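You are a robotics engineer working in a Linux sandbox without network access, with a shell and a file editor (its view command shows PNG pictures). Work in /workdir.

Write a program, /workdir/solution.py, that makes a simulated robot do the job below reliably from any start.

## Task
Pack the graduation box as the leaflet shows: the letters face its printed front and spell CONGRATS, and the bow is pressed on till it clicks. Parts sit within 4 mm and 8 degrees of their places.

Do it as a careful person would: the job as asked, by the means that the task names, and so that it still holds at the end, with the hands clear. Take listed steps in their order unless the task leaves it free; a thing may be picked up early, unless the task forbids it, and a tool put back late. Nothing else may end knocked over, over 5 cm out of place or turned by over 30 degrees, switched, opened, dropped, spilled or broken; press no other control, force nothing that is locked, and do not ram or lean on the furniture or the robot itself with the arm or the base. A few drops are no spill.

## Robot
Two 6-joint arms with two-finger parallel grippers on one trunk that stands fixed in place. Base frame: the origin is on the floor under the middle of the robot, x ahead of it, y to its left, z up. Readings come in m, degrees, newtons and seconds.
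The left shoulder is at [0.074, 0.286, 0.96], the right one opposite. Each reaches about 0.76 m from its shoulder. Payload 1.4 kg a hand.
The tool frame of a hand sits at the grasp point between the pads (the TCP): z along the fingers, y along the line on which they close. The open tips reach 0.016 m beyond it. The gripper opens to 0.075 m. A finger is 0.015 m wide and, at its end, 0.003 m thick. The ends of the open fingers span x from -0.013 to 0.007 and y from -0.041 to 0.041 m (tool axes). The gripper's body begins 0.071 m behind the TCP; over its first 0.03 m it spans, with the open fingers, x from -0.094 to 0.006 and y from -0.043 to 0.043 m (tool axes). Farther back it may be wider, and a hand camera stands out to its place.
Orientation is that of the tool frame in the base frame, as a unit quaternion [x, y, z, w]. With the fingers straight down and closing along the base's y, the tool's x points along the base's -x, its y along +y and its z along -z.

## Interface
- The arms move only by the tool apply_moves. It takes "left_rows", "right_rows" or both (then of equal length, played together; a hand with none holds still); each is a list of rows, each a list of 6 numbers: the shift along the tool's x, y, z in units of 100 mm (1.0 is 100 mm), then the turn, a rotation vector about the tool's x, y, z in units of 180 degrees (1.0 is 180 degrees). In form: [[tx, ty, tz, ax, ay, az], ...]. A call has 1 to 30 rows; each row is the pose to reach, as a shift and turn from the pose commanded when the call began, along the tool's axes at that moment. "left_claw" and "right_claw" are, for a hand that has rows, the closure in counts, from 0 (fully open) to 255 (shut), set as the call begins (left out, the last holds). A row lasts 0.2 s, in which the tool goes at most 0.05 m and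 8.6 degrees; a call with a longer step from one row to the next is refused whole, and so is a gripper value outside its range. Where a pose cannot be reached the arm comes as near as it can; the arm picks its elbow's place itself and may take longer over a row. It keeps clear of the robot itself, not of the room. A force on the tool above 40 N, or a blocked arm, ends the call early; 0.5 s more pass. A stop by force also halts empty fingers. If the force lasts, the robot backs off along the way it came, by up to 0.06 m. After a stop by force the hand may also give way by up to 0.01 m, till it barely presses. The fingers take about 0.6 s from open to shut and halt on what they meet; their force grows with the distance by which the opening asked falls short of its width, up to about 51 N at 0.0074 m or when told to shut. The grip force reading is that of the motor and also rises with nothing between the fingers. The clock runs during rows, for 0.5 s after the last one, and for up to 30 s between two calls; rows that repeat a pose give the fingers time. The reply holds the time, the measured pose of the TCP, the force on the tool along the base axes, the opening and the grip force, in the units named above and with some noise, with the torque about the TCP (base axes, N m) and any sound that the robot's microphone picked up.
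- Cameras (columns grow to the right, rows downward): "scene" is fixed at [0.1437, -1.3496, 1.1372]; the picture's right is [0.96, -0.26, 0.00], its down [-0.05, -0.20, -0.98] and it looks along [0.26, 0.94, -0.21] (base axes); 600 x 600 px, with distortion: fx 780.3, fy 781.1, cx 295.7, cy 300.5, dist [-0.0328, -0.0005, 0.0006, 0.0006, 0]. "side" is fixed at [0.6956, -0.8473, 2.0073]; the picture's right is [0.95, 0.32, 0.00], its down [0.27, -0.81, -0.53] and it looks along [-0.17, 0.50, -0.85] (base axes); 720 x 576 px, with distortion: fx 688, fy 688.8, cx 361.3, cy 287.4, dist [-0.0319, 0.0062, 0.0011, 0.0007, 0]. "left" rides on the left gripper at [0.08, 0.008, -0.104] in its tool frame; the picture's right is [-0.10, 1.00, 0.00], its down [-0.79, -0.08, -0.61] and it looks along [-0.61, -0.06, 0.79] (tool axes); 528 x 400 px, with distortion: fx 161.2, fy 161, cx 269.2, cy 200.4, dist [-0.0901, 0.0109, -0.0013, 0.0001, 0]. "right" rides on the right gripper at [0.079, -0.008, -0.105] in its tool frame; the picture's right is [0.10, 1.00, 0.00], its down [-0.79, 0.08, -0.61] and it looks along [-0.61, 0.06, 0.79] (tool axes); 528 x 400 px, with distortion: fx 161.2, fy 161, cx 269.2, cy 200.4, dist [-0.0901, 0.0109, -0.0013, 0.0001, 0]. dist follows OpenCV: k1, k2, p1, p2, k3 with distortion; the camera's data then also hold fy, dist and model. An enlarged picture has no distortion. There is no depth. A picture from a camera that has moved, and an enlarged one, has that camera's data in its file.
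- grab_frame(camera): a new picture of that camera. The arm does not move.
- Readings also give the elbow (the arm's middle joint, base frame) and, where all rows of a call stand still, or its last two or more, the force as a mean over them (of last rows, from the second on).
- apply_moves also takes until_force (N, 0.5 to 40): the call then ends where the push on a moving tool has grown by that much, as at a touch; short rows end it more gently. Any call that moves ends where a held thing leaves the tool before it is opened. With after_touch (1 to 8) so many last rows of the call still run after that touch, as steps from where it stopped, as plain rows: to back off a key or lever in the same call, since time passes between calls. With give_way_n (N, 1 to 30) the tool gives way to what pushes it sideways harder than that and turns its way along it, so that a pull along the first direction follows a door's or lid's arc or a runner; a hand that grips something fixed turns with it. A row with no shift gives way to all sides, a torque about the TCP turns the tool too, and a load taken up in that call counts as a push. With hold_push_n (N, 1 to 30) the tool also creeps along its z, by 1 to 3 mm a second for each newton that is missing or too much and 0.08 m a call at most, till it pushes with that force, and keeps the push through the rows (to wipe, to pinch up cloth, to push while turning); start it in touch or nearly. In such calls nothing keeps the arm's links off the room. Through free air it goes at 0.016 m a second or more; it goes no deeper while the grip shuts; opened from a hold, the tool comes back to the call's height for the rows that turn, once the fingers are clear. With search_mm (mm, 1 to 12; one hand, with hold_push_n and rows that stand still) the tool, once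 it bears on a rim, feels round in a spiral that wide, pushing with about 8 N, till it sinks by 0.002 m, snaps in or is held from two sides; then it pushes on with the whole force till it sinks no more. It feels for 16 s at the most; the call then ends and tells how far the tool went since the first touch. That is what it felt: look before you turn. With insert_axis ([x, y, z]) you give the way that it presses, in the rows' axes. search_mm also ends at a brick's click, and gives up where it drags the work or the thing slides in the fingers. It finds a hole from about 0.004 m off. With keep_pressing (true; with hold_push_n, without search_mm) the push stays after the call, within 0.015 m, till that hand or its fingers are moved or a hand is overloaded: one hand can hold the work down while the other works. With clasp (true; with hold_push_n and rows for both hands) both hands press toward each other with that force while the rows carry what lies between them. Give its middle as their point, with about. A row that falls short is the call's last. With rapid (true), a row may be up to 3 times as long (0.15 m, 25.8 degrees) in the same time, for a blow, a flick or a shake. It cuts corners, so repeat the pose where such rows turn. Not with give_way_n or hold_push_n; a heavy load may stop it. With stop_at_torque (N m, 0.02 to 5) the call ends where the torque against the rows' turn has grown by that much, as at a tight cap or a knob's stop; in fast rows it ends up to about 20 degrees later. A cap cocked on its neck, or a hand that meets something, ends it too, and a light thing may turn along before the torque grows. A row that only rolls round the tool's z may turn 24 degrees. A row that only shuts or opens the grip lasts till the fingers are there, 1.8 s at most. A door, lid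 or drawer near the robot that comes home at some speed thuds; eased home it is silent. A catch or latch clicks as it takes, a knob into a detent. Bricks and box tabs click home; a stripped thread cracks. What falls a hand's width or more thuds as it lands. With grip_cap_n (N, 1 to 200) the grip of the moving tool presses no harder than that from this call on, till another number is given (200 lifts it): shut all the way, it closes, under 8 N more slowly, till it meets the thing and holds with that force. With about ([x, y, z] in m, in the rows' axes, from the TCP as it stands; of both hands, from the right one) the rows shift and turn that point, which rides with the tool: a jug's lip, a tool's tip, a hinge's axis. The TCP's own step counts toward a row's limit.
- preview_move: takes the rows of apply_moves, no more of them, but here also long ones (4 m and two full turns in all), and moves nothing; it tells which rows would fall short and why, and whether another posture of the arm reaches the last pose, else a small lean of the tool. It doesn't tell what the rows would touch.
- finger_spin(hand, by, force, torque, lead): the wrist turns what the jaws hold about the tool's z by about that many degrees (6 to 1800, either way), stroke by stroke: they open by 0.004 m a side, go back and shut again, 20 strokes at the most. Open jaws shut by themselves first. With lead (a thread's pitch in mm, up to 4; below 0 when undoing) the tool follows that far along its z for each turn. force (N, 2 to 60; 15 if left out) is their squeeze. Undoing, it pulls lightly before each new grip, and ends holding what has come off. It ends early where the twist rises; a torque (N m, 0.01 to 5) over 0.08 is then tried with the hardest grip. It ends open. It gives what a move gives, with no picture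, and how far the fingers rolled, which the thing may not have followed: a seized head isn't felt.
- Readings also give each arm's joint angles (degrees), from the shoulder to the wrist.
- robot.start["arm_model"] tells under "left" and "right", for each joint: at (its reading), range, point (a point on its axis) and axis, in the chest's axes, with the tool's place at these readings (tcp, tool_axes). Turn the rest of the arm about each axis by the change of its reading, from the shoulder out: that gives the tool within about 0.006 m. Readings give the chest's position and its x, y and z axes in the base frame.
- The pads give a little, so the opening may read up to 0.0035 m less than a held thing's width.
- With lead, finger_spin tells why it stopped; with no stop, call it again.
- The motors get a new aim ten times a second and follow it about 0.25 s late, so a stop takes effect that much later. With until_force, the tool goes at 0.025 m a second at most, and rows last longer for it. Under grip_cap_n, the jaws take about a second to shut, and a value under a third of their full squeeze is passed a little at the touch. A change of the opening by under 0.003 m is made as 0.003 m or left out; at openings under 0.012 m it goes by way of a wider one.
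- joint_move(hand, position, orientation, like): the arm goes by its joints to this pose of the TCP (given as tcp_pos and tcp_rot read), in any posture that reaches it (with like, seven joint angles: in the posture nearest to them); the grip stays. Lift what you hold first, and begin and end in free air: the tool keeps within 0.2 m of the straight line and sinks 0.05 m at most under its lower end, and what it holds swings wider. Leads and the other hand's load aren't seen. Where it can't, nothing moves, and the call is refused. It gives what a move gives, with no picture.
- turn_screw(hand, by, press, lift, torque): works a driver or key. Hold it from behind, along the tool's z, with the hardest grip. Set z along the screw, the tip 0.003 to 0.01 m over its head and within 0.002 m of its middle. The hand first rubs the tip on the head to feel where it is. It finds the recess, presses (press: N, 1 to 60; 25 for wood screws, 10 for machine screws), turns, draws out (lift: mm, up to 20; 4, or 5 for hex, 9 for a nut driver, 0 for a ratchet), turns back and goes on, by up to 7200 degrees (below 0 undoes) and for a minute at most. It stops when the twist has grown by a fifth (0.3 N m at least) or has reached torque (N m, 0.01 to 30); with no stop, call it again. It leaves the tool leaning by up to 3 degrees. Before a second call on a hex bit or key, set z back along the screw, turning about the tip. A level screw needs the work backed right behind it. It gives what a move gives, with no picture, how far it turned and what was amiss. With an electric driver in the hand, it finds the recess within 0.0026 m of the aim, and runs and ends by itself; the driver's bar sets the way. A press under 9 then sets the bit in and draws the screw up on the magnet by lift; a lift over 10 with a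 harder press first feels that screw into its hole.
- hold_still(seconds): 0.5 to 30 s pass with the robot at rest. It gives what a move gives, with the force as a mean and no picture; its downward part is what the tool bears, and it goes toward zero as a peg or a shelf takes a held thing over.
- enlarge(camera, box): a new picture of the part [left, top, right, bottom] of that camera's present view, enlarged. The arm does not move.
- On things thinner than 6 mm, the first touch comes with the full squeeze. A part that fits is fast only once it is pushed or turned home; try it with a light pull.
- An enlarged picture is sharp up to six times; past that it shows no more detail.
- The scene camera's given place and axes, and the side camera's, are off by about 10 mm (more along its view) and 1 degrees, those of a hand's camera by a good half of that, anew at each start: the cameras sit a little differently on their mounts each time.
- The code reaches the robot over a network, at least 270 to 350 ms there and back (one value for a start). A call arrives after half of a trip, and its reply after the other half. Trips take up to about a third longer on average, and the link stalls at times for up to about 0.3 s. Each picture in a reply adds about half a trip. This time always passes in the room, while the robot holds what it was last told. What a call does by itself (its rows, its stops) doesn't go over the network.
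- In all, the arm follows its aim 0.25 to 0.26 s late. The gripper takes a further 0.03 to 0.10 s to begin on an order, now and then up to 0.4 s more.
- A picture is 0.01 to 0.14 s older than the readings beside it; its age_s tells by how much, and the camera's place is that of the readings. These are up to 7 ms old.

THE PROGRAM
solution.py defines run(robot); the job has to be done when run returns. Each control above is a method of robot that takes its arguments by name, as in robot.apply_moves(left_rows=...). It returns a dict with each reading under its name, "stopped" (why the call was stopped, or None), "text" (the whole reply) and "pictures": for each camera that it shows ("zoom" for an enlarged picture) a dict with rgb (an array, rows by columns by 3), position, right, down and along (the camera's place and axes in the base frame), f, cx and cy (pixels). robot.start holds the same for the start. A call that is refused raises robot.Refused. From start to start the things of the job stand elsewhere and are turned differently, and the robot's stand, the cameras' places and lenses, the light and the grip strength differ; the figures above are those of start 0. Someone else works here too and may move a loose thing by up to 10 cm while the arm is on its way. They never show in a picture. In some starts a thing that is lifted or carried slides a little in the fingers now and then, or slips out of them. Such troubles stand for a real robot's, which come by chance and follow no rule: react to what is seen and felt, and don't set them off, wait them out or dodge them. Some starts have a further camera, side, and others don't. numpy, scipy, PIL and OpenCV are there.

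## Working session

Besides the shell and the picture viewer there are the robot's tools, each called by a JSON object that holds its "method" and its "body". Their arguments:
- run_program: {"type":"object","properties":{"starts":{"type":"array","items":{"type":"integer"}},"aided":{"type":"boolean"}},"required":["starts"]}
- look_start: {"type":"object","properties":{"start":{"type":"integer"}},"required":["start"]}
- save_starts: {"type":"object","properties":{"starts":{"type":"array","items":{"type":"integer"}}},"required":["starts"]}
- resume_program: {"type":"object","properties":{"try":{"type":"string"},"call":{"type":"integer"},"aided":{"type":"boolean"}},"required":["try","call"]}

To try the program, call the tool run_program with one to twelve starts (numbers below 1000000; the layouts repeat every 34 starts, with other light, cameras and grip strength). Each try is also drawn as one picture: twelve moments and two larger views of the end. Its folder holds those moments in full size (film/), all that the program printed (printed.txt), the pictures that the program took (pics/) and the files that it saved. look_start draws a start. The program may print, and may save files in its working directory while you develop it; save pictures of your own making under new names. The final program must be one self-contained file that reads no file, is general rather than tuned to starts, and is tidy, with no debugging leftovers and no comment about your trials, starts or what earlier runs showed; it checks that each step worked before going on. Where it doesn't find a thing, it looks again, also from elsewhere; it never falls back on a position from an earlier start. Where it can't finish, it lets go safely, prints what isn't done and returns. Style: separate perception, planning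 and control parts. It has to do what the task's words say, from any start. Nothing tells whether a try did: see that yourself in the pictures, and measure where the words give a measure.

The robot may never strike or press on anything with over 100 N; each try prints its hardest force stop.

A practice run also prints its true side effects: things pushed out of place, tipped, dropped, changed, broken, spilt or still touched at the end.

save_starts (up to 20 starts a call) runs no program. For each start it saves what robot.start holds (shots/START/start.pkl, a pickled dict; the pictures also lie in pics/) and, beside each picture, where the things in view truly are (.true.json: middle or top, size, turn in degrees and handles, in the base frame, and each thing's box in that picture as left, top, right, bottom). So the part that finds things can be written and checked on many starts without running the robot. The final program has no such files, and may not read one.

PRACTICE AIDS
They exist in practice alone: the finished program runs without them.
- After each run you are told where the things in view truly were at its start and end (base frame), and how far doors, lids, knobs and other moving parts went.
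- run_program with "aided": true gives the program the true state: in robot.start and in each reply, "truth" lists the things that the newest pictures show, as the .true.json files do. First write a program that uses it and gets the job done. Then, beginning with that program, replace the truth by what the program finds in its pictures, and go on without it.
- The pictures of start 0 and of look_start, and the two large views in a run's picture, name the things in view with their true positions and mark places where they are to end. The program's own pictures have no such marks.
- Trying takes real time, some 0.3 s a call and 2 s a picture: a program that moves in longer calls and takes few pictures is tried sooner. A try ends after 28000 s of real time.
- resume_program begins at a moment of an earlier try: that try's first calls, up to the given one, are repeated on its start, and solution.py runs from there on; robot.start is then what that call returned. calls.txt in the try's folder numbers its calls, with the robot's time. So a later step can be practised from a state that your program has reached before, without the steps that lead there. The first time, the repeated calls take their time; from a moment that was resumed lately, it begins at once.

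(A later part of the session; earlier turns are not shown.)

```bash
cd /workdir && cat src/10_geometry.py src/20_robot.py src/25_shapes.py
```

```text
"""Packs the graduation cake box: insert, cakes, letter picks, lid and bow."""
import itertools
from dataclasses import dataclass, replace

import cv2
import numpy as np
from scipy.optimize import least_squares, linear_sum_assignment
from scipy.spatial import ConvexHull
from scipy.spatial.transform import Rotation

MM = 0.001
DEG = np.pi / 180
X, Y, Z = range(3)


class Trouble(Exception):
    """A step did not work as planned."""


class Stopped(Trouble):
    """The robot has ended a move early."""


class Lost(Trouble):
    """A thing is not where it was thought to be."""

    def __init__(self, thing):
        super().__init__(f"the {thing.name} is not where it was")
        self.thing = thing


# ======================================================================================
# Geometry. Poses are 4 x 4 matrices, or stacks of them.
# ======================================================================================

def turn(axis, angle):
    angle = np.asarray(angle, float)
    pose = np.zeros(angle.shape + (4, 4)) + np.eye(4)
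    i, j = (axis + 1) % 3, (axis + 2) % 3
    pose[..., i, i] = pose[..., j, j] = np.cos(angle)
    pose[..., j, i], pose[..., i, j] = np.sin(angle), -np.sin(angle)
    return pose


def shift(x=0.0, y=0.0, z=0.0):
    offset = np.stack(np.broadcast_arrays(x, y, z), -1)
    pose = np.zeros(offset.shape[:-1] + (4, 4)) + np.eye(4)
    pose[..., :3, 3] = offset
    return pose


def upright(x, y, z, yaw=0.0):
    return shift(x, y, z) @ turn(Z, yaw)


def inverse(pose):
    return np.linalg.inv(pose)


def screw(twist):
    """The pose of a shift (first three numbers) and a rotation vector (last three)."""
    twist = np.asarray(twist, float)
    pose = shift(twist[..., 0], twist[..., 1], twist[..., 2])
    pose[..., :3, :3] = Rotation.from_rotvec(twist[..., 3:]).as_matrix()
    return pose


def unscrew(pose):
    return np.concatenate([pose[..., :3, 3], Rotation.from_matrix(pose[..., :3, :3]).as_rotvec()], -1)


def carry(pose, points):
    """Points of a frame, given in the frame that the pose refers to."""
    points = np.asarray(points, float)
    if points.ndim == 1:
        return pose[..., :3, :3] @ points + pose[..., :3, 3]
    return points @ np.swapaxes(pose[..., :3, :3], -1, -2) + pose[..., None, :3, 3]


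def origin(pose):
    return pose[..., :3, 3]


def heading(pose):
    return np.arctan2(pose[..., 1, 0] - pose[..., 0, 1], pose[..., 0, 0] + pose[..., 1, 1])


def lean(pose):
    return np.arccos(np.clip(pose[..., 2, 2], -1, 1))


def alike(pose, other):
    """The pose, turned half round if that makes it face more like the other."""
    return pose @ turn(Z, np.pi * round((heading(other) - heading(pose)) / np.pi))


def wrap(angle, period=2 * np.pi):
    return (angle + period / 2) % period - period / 2


def length(vectors):
    return np.linalg.norm(vectors, axis=-1)


def unit_length(vectors):
    return vectors / length(vectors)[..., None]


def apart(a, b):
    """Horizontal distance of two poses."""
    return length(origin(a)[..., :2] - origin(b)[..., :2])


def ramp(value, low, high):
    return np.clip((value - low) / (high - low), 0, 1)


def rectangle(half_x, half_y, z, per_side=1):
    corners = np.array([[1, 1], [-1, 1], [-1, -1], [1, -1], [1, 1]]) * [half_x, half_y]
    flat = np.concatenate([np.linspace(a, b, per_side, endpoint=False) for a, b in zip(corners, corners[1:])])
    return np.c_[flat, np.full(len(flat), z)]


def circle(radius, z, x=0.0, y=0.0, count=24):
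    angle = np.arange(count) * 2 * np.pi / count
    return np.c_[x + radius * np.cos(angle), y + radius * np.sin(angle), np.full(count, z)]


def lattice(*axes):
    """All combinations of the given values, one to a row."""
    return np.stack(np.meshgrid(*axes, indexing="ij"), -1).reshape(-1, len(axes))


def part_above(solid, heights):
    """The part of a convex solid that lies above a plane, given the heights of its corners over that plane."""
    above, below = lattice(np.flatnonzero(heights > 0), np.flatnonzero(heights <= 0)).T
    shares = heights[above] / (heights[above] - heights[below])
    return np.r_[solid[heights > 0], solid[above] + shares[:, None] * (solid[below] - solid[above])]


def planes_of(solid):
    return np.unique(np.round(ConvexHull(solid).equations, 6), axis=0)


def pierce(planes, start, ends, margin=1.5 * MM):
    """Whether each line from the start to an end passes through the convex solid with these planes."""
    slope = (ends - start) @ planes[:, :3].T + 1e-12
    crossing = (margin - planes[:, :3] @ start - planes[:, 3]) / slope
    return np.where(slope < 0, crossing, 0).max(1, initial=0) < np.where(slope > 0, crossing, 1).min(1, initial=1)


# ======================================================================================
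# The robot's model
# ======================================================================================

JOINT_LOW = np.array([-140, -70, 24, -83, 8, -112]) * DEG
JOINT_HIGH = np.array([140, 112, 165, 85, 172, 112]) * DEG
UPPER_ARM, FOREARM, FOREARM_OFFSET, WRIST_LINK = 0.264, 0.245, 0.06, 0.074
SHOULDER_OUT = 0.02
FLANGE_TO_TCP = np.array([0.044, 0.0, 0.1663])
FULL_GAP = 0.075
PAD, TIP = np.array([[-2.5, 0, 9.5], [6, 0, 16]]) * MM
CAMERA, CAMERA_RADIUS = np.array([0.09, 0, -0.12]), 0.016

# Sections of a finger in the tool frame (mm): z, x of its back, x of its front, inner y, outer y.
FINGER = np.array([[16, 6, -5, 0, 2.8], [14, 6, -7.3, 0, 3.2], [8, 6, -12.5, 0, 4.25], [0, 6, -19.5, 0.1, 5.7],
                   [-10, 6, -28.4, 0.8, 7.35], [-25, 6.4, -41.5, 1.7, 13.3], [-42, 6.4, -59.2, 2.9, 20.6]]) * MM


def finger_solids(gap):
    """Both fingers as convex pieces."""
    solids = []
    for side in (1, -1):
        sections = [lattice([back, front], side * (gap / 2 + np.array([inner, outer])), [z])
                    for z, back, front, inner, outer in FINGER]
        solids += [np.r_[a, b] for a, b in zip(sections, sections[1:])]
    return solids


def hand_balls(gap):
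    """The fingers without their very tips, the gripper's body and the camera, as centres and radii."""
    fingers = [lattice(np.linspace(back, front, 3), np.array([-1, 1]) * (gap / 2 + outer), [z])
               for z, back, front, _, outer in FINGER[2:]]
    centres = np.concatenate(fingers + [lattice([0.006, -0.044, -0.094], [-0.043, 0, 0.043], [-0.065, -0.1]),
                                        CAMERA + lattice([0], [-0.008, 0.008], [0])])
    return centres, np.r_[np.zeros(len(centres) - 2), CAMERA_RADIUS, CAMERA_RADIUS]


def tool_pose(point, azimuth, tilt):
    """The hand with level jaws and its fingers swung from straight down towards the azimuth."""
    point = np.asarray(point, float)
    return upright(point[..., 0], point[..., 1], point[..., 2], azimuth) @ turn(Y, np.pi - np.asarray(tilt))


def gravity_load(joints):
    """Torque of the arm's own weight on the shoulder and the elbow."""
    forearm = joints[..., 1] + joints[..., 2]
    elbow = 1.48 * np.sin(forearm + joints[..., 3]) + 4.76 * np.sin(forearm) - 1.34 * np.cos(forearm)
    return np.stack([elbow + 8.0 * np.sin(joints[..., 1]), elbow], -1)


class Kinematics:
    """One arm: its nominal chain, which the readings follow, and the errors found by calibration."""

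    MOST_DRIFT = 0.15
    PLAY_WIDTH = np.array([0.25, 3, 3, 1.5, 0.7, 0.7]) * DEG
    BACKLASH = np.array([0.18, 0.22, 0.06, 0.08, 0.18, 0.08]) * DEG

    def __init__(self, side, chest):
        self.sign = 1 if side == "right" else -1
        self.base = np.asarray(chest) + [0.06, -0.3 * self.sign, 0.0]
        self.offsets = np.zeros(6)
        self.flex = np.zeros(2)
        self.drift = np.zeros(6)
        self.backlash = self.BACKLASH
        self.stance = np.eye(4)
        self.mount = np.eye(4)
        self.camera_in_hand = np.eye(4)

    def forward(self, joints):
        q = np.moveaxis(np.asarray(joints), -1, 0)
        return (shift(*self.base) @ turn(Z, self.sign * q[0]) @ shift(SHOULDER_OUT) @ turn(Y, q[1])
                @ shift(z=UPPER_ARM) @ turn(Y, q[2]) @ shift(-FOREARM_OFFSET, 0, FOREARM) @ turn(Y, q[3])
                @ shift(z=WRIST_LINK) @ turn(X, self.sign * (q[4] - np.pi / 2)) @ turn(Z, self.sign * q[5])
                @ shift(*FLANGE_TO_TCP))

    def backward(self, pose):
        wrist = carry(pose, -FLANGE_TO_TCP) - self.base
        azimuth = np.arctan2(wrist[..., 1], wrist[..., 0])
        local = turn(Z, -azimuth) @ pose
        pitch = np.arctan2(local[..., 0, 2], local[..., 2, 2]) % (2 * np.pi)
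        swing = -np.arcsin(np.clip(local[..., 1, 2], -1, 1))
        roll = np.arctan2(local[..., 1, 0], local[..., 1, 1])
        out = length(wrist[..., :2]) - SHOULDER_OUT - WRIST_LINK * np.sin(pitch)
        up = wrist[..., 2] - WRIST_LINK * np.cos(pitch)
        lower = np.hypot(FOREARM_OFFSET, FOREARM)
        bend = np.arccos(np.clip((out ** 2 + up ** 2 - UPPER_ARM ** 2 - lower ** 2) / (2 * UPPER_ARM * lower), -1, 1))
        shoulder = np.arctan2(out, up) - np.arctan2(lower * np.sin(bend), UPPER_ARM + lower * np.cos(bend))
        elbow = bend + np.arctan2(FOREARM_OFFSET, FOREARM)
        return np.stack([self.sign * azimuth, shoulder, elbow, pitch - shoulder - elbow,
                         np.pi / 2 + self.sign * swing, self.sign * roll], -1)

    def play(self, lag):
        """How far the links trail the motors, for the lag of the motors behind their commands."""
        return -self.backlash * np.tanh(lag / self.PLAY_WIDTH)

    def error(self, joints):
        """True minus read joint angles: offsets, sag, and a drift of the hand that the joints make up to a limit."""
        small, pose = 1e-4, self.forward(joints)
        pose[..., :3, :3] = Rotation.from_rotvec(small * self.drift[3:]).as_matrix() @ pose[..., :3, :3]
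        pose[..., :3, 3] += small * self.drift[:3]
        drift = wrap(self.backward(pose) - joints) / small
        error = self.offsets + drift / np.maximum(1, np.abs(drift).max(-1, keepdims=True) / self.MOST_DRIFT)
        error[..., 1:3] += self.flex * gravity_load(joints)
        return error

    def camera(self, joints):
        return self.stance @ self.forward(joints + self.error(joints)) @ self.mount

    def hand(self, joints):
        """Where the fingers truly are at these joint angles."""
        return self.camera(joints) @ inverse(self.camera_in_hand)

    def joints(self, hand, rounds=8):
        """The joint angles that put the fingers there; outside the limits if it is out of reach."""
        true = self.backward(inverse(self.stance) @ hand @ (self.camera_in_hand @ inverse(self.mount)))
        joints = true - self.offsets
        for _ in range(rounds):
            joints = true - self.error(np.clip(joints, JOINT_LOW, JOINT_HIGH))
        joints[..., 2] = np.where(true[..., 2] < JOINT_LOW[2] - 3 * DEG, true[..., 2], joints[..., 2])
        return joints

    def margin(self, hand):
        """Angle to the nearest joint limit; negative out of reach."""
        joints = self.joints(hand, 2)
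        return np.minimum(joints - JOINT_LOW, JOINT_HIGH - joints).min(-1)

    def azimuth(self, point):
        return np.arctan2(point[..., 1] - self.base[1], point[..., 0] - self.base[0])

    def jacobian(self, joints, point):
        """Motion of a point of the hand, and turn of the hand, for each joint (base axes)."""
        step = 1e-4
        here, there = self.hand(joints), self.hand(joints + step * np.eye(6))
        return np.c_[carry(there, point) - carry(here, point), unscrew(there @ inverse(here))[:, 3:]].T / step


# ======================================================================================
# The parts. Sizes are in mm for the full-size kit; all of them follow one measured scale.
# A part's frame stands on its foot, with x along its long side. The box is printed on -y.
# ======================================================================================

# As the leaflet shows them: the back row, then the front row, each from the left.
SLOTS = [(x, y) for y in (33.76, -33.76) for x in (-92.4, -30.8, 30.8, 92.4)]
FLAVOURS = ["chocolate", "lemon", "red velvet", "lemon", "lemon", "red velvet", "lemon", "chocolate"]
LETTERS = "CONGRATS"
CRUMBS = {"chocolate": (0.2, 0.16, 0.14), "lemon": (0.93, 0.65, 0.3), "red velvet": (0.45, 0.16, 0.17)}
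LETTER_HUES = np.array([358, 26, 50, 114, 178, 219, 268, 336]) * DEG


def total(rgb):
    return rgb.sum(-1) + 0.05


def saturation(rgb):
    return (rgb.max(-1) - rgb.min(-1)) / total(rgb)


def hue(rgb):
    return np.arctan2(np.sqrt(3) * (rgb[..., 1] - rgb[..., 2]), 2 * rgb[..., 0] - rgb[..., 1] - rgb[..., 2])


def vivid(rgb):
    """Strong colours, and weaker ones that are no shade of wood."""
    cool = np.maximum(rgb[..., 2] - rgb[..., 1], rgb[..., 1] - rgb[..., 0]) / total(rgb)
    weak = ramp(saturation(rgb), 0.07, 0.13) * ramp(cool, 0.02, 0.06)
    return np.maximum(ramp(saturation(rgb), 0.3, 0.42), weak) * ramp(total(rgb), 0.4, 0.7)


COLOURS = {
    "navy": lambda c: ramp((c[..., 2] - c[..., 0]) / total(c), 0.06, 0.16),
    "gold": lambda c: ramp((np.minimum(c[..., 0], 1.3 * c[..., 1]) - c[..., 2]) / total(c), 0.06, 0.18),
    "filled box": lambda c: np.max([COLOURS["navy"](c), COLOURS["gold"](c), ramp(total(c), 0.7, 0.45)], 0),
    "not table": lambda c: np.maximum(ramp((c[..., 0] - c[..., 2]) / total(c), 0.04, 0.12), ramp(total(c), 1.7, 1.2)),
    "table": lambda c: ramp(total(c), 1.8, 2.3) * ramp(saturation(c), 0.08, 0.04),
    "crumb": lambda c: -0.8 * np.log(c[..., 2] + 0.04),
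    "blue": lambda c: c[..., 2],
    "dark": lambda c: -np.log(total(c)),
    "ink": lambda c: -0.7 * np.log(c[..., 0] + 0.05),
    "red share": lambda c: c[..., 0] / total(c),
    "vivid": vivid,
    "any": lambda c: 2.5 * np.log(c + 0.06),
    "ribbon": lambda c: 6 * (np.minimum(c[..., 0], 1.3 * c[..., 1]) - c[..., 2]).clip(0) / total(c),
    "finger": lambda c: ramp(total(c) / 3, 0.65, 0.45) * ramp(saturation(c), 0.2, 0.1),
}


def block(half_x, half_y, low, high, per_side=1):
    return np.r_[rectangle(half_x, half_y, low, per_side), rectangle(half_x, half_y, high, per_side)]


def lathe(*profile):
    return np.concatenate([circle(radius, z) for radius, z in profile])


@dataclass
class Grip:
    """How a part is held: at spots (x, y, azimuth of the hand, cost), with the fingertips above a floor.

    A delicate part is squashed by a set amount only, since a capped force is passed at the touch.
    """

    spots: list
    height: float
    floor: float
    width: float
    force: float
    slack: float = 9
    weight: float = 0
    squash: float = 0
    turn_costs: tuple = (0,)


class Shape:
    """A part whose outline shows as the end of one colour."""

    colour = plan_colour = None
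    plan_height, least_score, least_support, usable_support, sure_support = 0, 0.55, 0.5, 0, 0.75
    plan_yaws, tolerance = np.arange(0, 180, 3) * DEG, 2.2 * MM
    symmetry, berth, most_lean, wobble, pivot = 2, 15 * MM, 1.5 * DEG, 0.4 * DEG, 0
    is_hand = is_springy = snug = False
    # The room that it takes, as upright columns: x, y, half length, half width, rounding, top.
    COLUMNS = []

    def __init__(self, scale=1.0):
        self.unit = scale * MM
        self.columns = np.array(self.COLUMNS) * self.unit
        self.footprint = np.concatenate([np.zeros((1, 3))] + [rectangle(half_x, half_y, 0, 8) + circle(rounding, 0, x, y, 32)
                                                              for x, y, half_x, half_y, rounding, _ in self.columns[:1]])
        self.solids = [solid * self.unit for solid in self.build()]
        self.screens = [planes_of(solid * self.unit) for solid in self.opaque()]
        self.corners = np.concatenate(self.solids + [np.zeros((1, 3))])
        self.height, self.radius = self.corners[:, 2].max(), length(self.corners[:, :2]).max()

    def build(self):
        """Its convex pieces."""
        return []

    def opaque(self):
        """The pieces that hide what is behind them."""
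        return self.build()

    def hides(self, camera, points):
        return np.any([np.zeros(len(points), bool)] + [pierce(planes, camera, points) for planes in self.screens], 0)

    def pattern(self, x, y):
        """Where the plan colour is and where it is not, seen from above."""
        radius = np.hypot(x, y)
        return radius < 18, (radius > 29) & (radius < 35)

    def contour(self, view, pose):
        """Points of its edges, their normals in the picture, and the colour that ends there."""
        return [(*silhouette(view, pose, self.solids), self.colour)]

    def levelled(self, pose):
        """The upright pose that leaves the pivot where it is."""
        height = self.pivot * self.unit
        return upright(*carry(pose, [0, 0, height]), heading(pose)) @ shift(z=-height)

    def settle(self, views, pose, reach):
        """A first guess that is near enough for the fit of the edges."""
        return pose


class Fingers(Shape):
    is_hand = True

    def contour(self, view, pose):
        points, normals = silhouette(view, pose, finger_solids(view.gap))
        tips = points[:, 2] > -0.04
        return [(points[tips], normals[tips], "finger")]


class Box(Shape):
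    colour = plan_colour = "navy"
    plan_height, least_support = 12, 0.62
    FLOOR, LEDGE = 3.7, 6
    symmetry, grip = 1, Grip(lattice([-131.6, 131.6], [-30, 0, 30], [-90 * DEG, 90 * DEG], [0]), 16, 8, 3, 14)
    COLUMNS = [(0, 0, 139, 79.3, 0, FLOOR), (131.6, 0, 1.5, 73.5, 0, 23.6), (-131.6, 0, 1.5, 73.5, 0, 23.6),
               (0, 72, 133, 1.5, 0, 23.6), (0, -72, 133, 1.5, 0, 23.6)]

    def build(self):
        return [block(139, 79.3, 0, 3.7, 6), np.r_[block(133.1, 73.5, 3.7, 19.6, 6), rectangle(131.1, 71.5, 23.6, 6)]]

    def opaque(self):
        return [block(half_x, half_y, 0, top) + [x, y, 0] for x, y, half_x, half_y, _, top in self.COLUMNS[1:]]

    def pattern(self, x, y):
        edge = np.maximum(np.abs(x) - 133, np.abs(y) - 73)
        return (edge > -14) & (edge < -2), (edge > 14) & (edge < 26)

    def fill(self):
        """With the insert in it, only a thin dark rim of its own colour is left."""
        self.colour = "filled box"

    def veil(self):
        """Through the lid its colour is washed out, and glare may hide parts of it."""
        self.colour, self.least_support, self.usable_support = "dark", 0.2, 0.9

    def print_seen(self, views, pose):
        """How plainly the lettering shows on the wall at -y."""
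        band = lattice(np.arange(-120, 121, 2), [-73.5], [9, 11, 13, 15])
        views = [view for view in views if self.faces(view, pose, band[len(band) // 2], [0, -1, 0]) > 0.3]
        lettered, blank = band[np.abs(band[:, 0]) < 60], band[np.abs(band[:, 0]) > 90]
        return [contrast([view], "red share", lettered * self.unit, blank * self.unit, pose) for view in views]

    def faces(self, view, pose, point, normal):
        ray = carry(inverse(pose), origin(view.pose)) - point * self.unit
        return ray @ normal / length(ray)


class Insert(Shape):
    colour = plan_colour = "gold"
    plan_height, least_support, snug = 12, 0.58, True
    grip = Grip([(0, 0, 0, 0), (0, 0, 90 * DEG, 0)], 26, 16, 19, 14, slack=14)
    COLUMNS = [(0, 0, 129, 69.45, 0, 12.7), (0, 0, 13.5, 5.6, 0, 34)]

    def build(self):
        legs = [np.r_[lattice([-129, 129], [side * 69.45, side * 67], [10.4]), lattice([-124.3, 124.3], [side * 65.1], [0])]
                for side in (1, -1)]
        return [block(129, 69.45, 10.4, 12.7, 6), block(13.5, 5.6, 12.7, 34)] + legs

    def hides(self, camera, points):
        rays = points - camera
        crossings = (camera + rays * (11.5 * self.unit - camera[2]) / rays[:, 2:])[:, None, :2] / self.unit
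        through_hole = (length(crossings - SLOTS).min(1) < 17) & (unit_length(rays)[:, 2] < -0.3)
        return super().hides(camera, points) & ~through_hole

    def pattern(self, x, y):
        hole = np.min([np.hypot(x - a, y - b) for a, b in SLOTS], 0)
        edge = np.maximum(np.abs(x) - 129, np.abs(y) - 69.45)
        return (edge < -3) & (hole > 25), (hole < 16) | (edge > 6) & (edge < 14)

    def contour(self, view, pose):
        inward = -np.tile(circle(1, 0, count=16), (len(SLOTS), 1))
        rims = (np.repeat(np.c_[SLOTS, np.full(len(SLOTS), 12.7)], 16, 0) - 22 * inward) * self.unit
        rays = unit_length(carry(inverse(pose), origin(view.pose)) - rims)
        rims[np.sum(rays * inward, 1) > 0, 2] = 10.4 * self.unit
        normals, steep = picture_normals(view, pose, rims, np.cross(inward, [0, 0, 1]), inward), rays[:, 2] > 0.3
        return super().contour(view, pose) + [(rims[steep], normals[steep], self.colour)]


class Cake(Shape):
    colour, plan_colour = "crumb", "not table"
    plan_height, plan_yaws, least_score, least_support = 30, [0.0], 0.25, 0.35
    COLUMNS = [(0, 0, 0, 0, 22.5, 31), (0, 0, 0, 0, 18, 37), (0, 0, 0, 0, 11, 40)]
    # It is held best by its flat sides, where the lines of icing end.
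    symmetry, grip = 24, Grip([(0, 0, 0, 0), (-5, 0, 0, 3), (-9, 0, 0, 6)], 24, 15, 43.7, 200, squash=1, turn_costs=(0, 5, 5))
    LEAST_ICING, HOLE_FLOOR, most_lean = 0.15, 20, 6 * DEG
    DOME = np.array([[21.7, 20.5], [22.4, 23.8], [22.1, 29.6], [17.1, 36.9], [9, 39]])
    SPOKE, SPOKE_RADIUS = np.array([[6.1, 39.8], [12.2, 38.7], [17.3, 36.3], [21.4, 30.8]]), 1.4

    def build(self):
        return [lathe(*self.DOME), lathe((19, 0), self.DOME[0])]

    def spokes(self, offset=0.0, radii=(9, 12, 15.5, 18.5)):
        """Points on the eight lines of icing, or that angle beside them."""
        profile = np.c_[radii, np.zeros(len(radii)), np.interp(radii, *self.SPOKE.T)]
        return carry(turn(Z, np.arange(8) * np.pi / 4 + offset), profile).reshape(-1, 3) * self.unit

    def icing(self, views, poses):
        return contrast(views, "blue", self.spokes(), self.spokes(np.pi / 8), poses)

    def settle(self, views, pose, reach=12 * MM):
        return climb(lambda poses: self.icing(views, poses), pose, reach, 1.5 * MM, 22.5 * DEG, 7.5 * DEG)

    def contour(self, view, pose):
        radii = np.linspace(*self.SPOKE[[0, -1], 0], 8)
        points = self.spokes(radii=radii)
        along = unit_length(self.spokes(radii=radii + 0.1 * np.sign(radii.mean() - radii)) - points)
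        rays = unit_length(carry(inverse(pose), origin(view.pose)) - points)
        facing = np.sum(unit_length(points - [0, 0, 12 * self.unit]) * rays, 1) > 0.45
        across, is_end = unit_length(np.cross(along, rays)), np.resize(np.isin(radii, radii[[0, -1]]), len(points))
        edges = [(*silhouette(view, pose, self.solids[:1]), self.colour)]
        for side in (1, -1):
            rim = points + side * self.SPOKE_RADIUS * self.unit * across * np.where(is_end, 0.3, 1)[:, None]
            normals = np.where(is_end[:, None], picture_normals(view, pose, rim, across, along),
                               picture_normals(view, pose, rim, along, -side * across))
            edges.append((rim[facing], normals[facing], self.colour))
        return edges


class Bow(Shape):
    colour, plan_colour = "ribbon", "not table"
    plan_height, plan_yaws, least_score, least_support = 27, [0.0], 0.25, 0.4
    symmetry, grip = 24, Grip([(0, 0, 0, 0)], 20, 6, 48, 4)
    is_springy = True
    COLUMNS = [(0, 0, 0, 0, 24.5, 33)]
    LOOP = np.array([[2, 22], [14.3, 21.2], [19.9, 22.8], [23.8, 24.9], [24.9, 26.9], [23.1, 28.3], [18.7, 28.6], [12.9, 27.8]])
    LOOPS = turn(Z, np.arange(9) * 40 * DEG)

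    def build(self):
        loop = np.r_[np.insert(self.LOOP, 1, -4, 1), np.insert(self.LOOP, 1, 4, 1)]
        return [lathe((16.8, 0), (16.8, 22)), *carry(self.LOOPS, loop), lathe((10, 22), (16, 31), (15, 33))]

    def contour(self, view, pose):
        return [(*silhouette(view, pose, self.solids[:-1], self.solids[-1:]), self.colour)]

    def settle(self, views, pose, reach=12 * MM):
        tips = carry(self.LOOPS, lattice([20, 23], [-2.5, 2.5], [27])).reshape(-1, 3) * self.unit
        gaps = carry(self.LOOPS, [[21, 7.6, 26], [24, 8.7, 26], [28, -2, 26], [28, 2, 26]]).reshape(-1, 3) * self.unit
        return climb(lambda poses: contrast(views, self.colour, tips, gaps, poses), pose, reach, 1.5 * MM, 20 * DEG, 8 * DEG)


class Rack(Shape):
    plan_colour, plan_height, least_score = "vivid", 43, 0.45
    COLUMNS = [(0, 0, 102, 43, 0, 20)]
    HOLES, FLOOR = lattice([-76.5, -25.5, 25.5, 76.5], [-27.5, 27.5]), 5

    def build(self):
        return [block(102, 43, 0, 20)]

    def pattern(self, x, y):
        along, across = np.abs(np.abs(np.abs(x) - 51) - 25.5), np.abs(np.abs(y) - 27.5)
        return (along < 9) & (across < 4.5), (along > 20) & (along < 32) & (across < 8) | (np.abs(y) < 5) & (np.abs(x) < 90)


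class BareRack(Rack):
    """The rack as it is known when picks are missing from it."""

    colour = plan_colour = "not table"
    plan_height = 12

    def pattern(self, x, y):
        edge = np.maximum(np.abs(x) - 102, np.abs(y) - 43)
        return (edge > -14) & (edge < -2), (edge > 14) & (edge < 26)


class Pick(Shape):
    MIDDLE, STROKE = 38.5, 2.3
    HALF_WAY, wobble, pivot, tolerance = 26.5 / MIDDLE, 3 * DEG, MIDDLE, 1.4 * MM
    grip, sure_support = Grip([(0, 0, 90 * DEG, 0)], MIDDLE - 4, 0, 29, 12, slack=8), 0.9
    COLUMNS = [(0, 0, 14.5, 4, 0, 46), (0, 0, 9, 4, 0, 53)]
    # The discs with dark letters have the colours of the cakes and the insert, so their outline is not enough.
    DARK_LETTERS = {"O": circle(1, 0)[np.arange(-1, 24), :2] * [6, 8.1],
                    "N": np.concatenate([np.linspace(a, b, 9, endpoint=False) for a, b in
                                         itertools.pairwise(lattice([-5.45, 5.45], [-8.2, 8.2]))])}

    def __init__(self, scale, letter, colour):
        super().__init__(scale)
        self.letter, self.colour = letter, colour

    def build(self):
        disc = lathe((13.5, -4), (14.5, -3), (14.5, 3), (13.5, 4))
        return [disc[:, [0, 2, 1]] + [0, 0, self.MIDDLE], lathe((0.8, 0), (2.1, 2), (2.1, 24))]

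    def contour(self, view, pose):
        disc, stick = self.solids
        edges = [(*silhouette(view, pose, [disc]), self.colour), (*silhouette(view, pose, [stick], [disc]), "any")]
        facing = unit_length(carry(inverse(pose), origin(view.pose)) - disc.mean(0))[1]
        if self.letter in self.DARK_LETTERS and abs(facing) > 0.3:
            line = np.insert(self.DARK_LETTERS[self.letter], 1, -4.2, 1) + [0, 0, self.MIDDLE]
            line = carry(turn(Z, np.pi * (facing > 0)), line * self.unit)
            along = unit_length(np.diff(line, axis=0))
            for side in (1, -1):
                across = np.cross(along, [0, side, 0])
                rim = (line[1:] + line[:-1]) / 2 + across * self.STROKE / 2 * self.unit
                edges.append((rim, picture_normals(view, pose, rim, along, across), "ink"))
        return edges


class Lid(Shape):
    colour, plan_colour = "ribbon", "gold"
    plan_height = TOP = 78
    HALF, snug = (138, 78.4), True
    RIBBON, TAIL = 8, 20
    grip = Grip(lattice([0], [0], np.arange(0, 180, 10) * DEG, [0]), TOP + 9, TOP + 1, 21.2, 20, slack=12, weight=1.1)
    COLUMNS = [(0, 0, *HALF, 0, TOP), (0, 0, 0, 0, 10.6, TOP + 16)]

    def build(self):
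        return [block(*self.HALF, 0, self.TOP, 6), lathe((10.6, self.TOP), (10.6, self.TOP + 16))]

    def opaque(self):
        return [block(self.RIBBON, self.HALF[1], self.TOP - 1, self.TOP)]

    def pattern(self, x, y):
        x, y = np.abs(x), np.abs(y)
        return (x < 5) & (y < 75), (x > 12) & (x < 24) & (y < 75) | (x < 8) & (y > 84) & (y < 96)

    def contour(self, view, pose):
        width, across, camera = self.RIBBON, self.HALF[1], carry(inverse(pose), origin(view.pose))
        tails = [lattice([-width, width], [side * across], [self.TAIL, self.TOP]) * self.unit for side in (1, -1)]
        tails = [tail for tail in tails if abs(unit_length(camera - tail.mean(0))[1]) > 0.25]
        points, normals = silhouette(view, pose, [rectangle(width, across, self.TOP) * self.unit] + tails)
        clear = ~pierce(planes_of(self.solids[1]), camera, points)
        return [(points[clear], normals[clear], self.colour)]


class Stand(Shape):
    """The plate that carries the arms, from the robot's chest."""

    COLUMNS = [(0, 0, 163, 413, 0, -97)]

    def build(self):
        return [block(160, 410, -140, -100)]


class Leaflet(Shape):
    """A card that leans back; it is known by the two pictures at its foot."""

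    LEAN, berth, least_score = 35 * DEG, 30 * MM, 0.5
    COLUMNS = [(0, 100 + 0.35 * low, 222, 100 - 0.35 * low, 0, high)
               for low, high in itertools.pairwise([0, 15, 35, 60, 90, 130, 180, 270])]

    def pictures(self, views, poses):
        printed = np.r_[lattice(np.linspace(48, 154, 6), [0], [15, 34, 54, 73]), lattice([-130, -100, -70], [0], [32, 46])]
        blank = np.r_[lattice([-185, -168, -30, 20, 36, 167, 185], [0], [20, 45, 70]), lattice([-120, 50, 100, 150], [0], [-10, 3]),
                      lattice([110, 130, 150], [0], [85]), lattice([-130, -115], [0], [16])]
        return contrast(views, "not table", printed * self.unit, blank * self.unit, poses @ turn(X, -self.LEAN))
```

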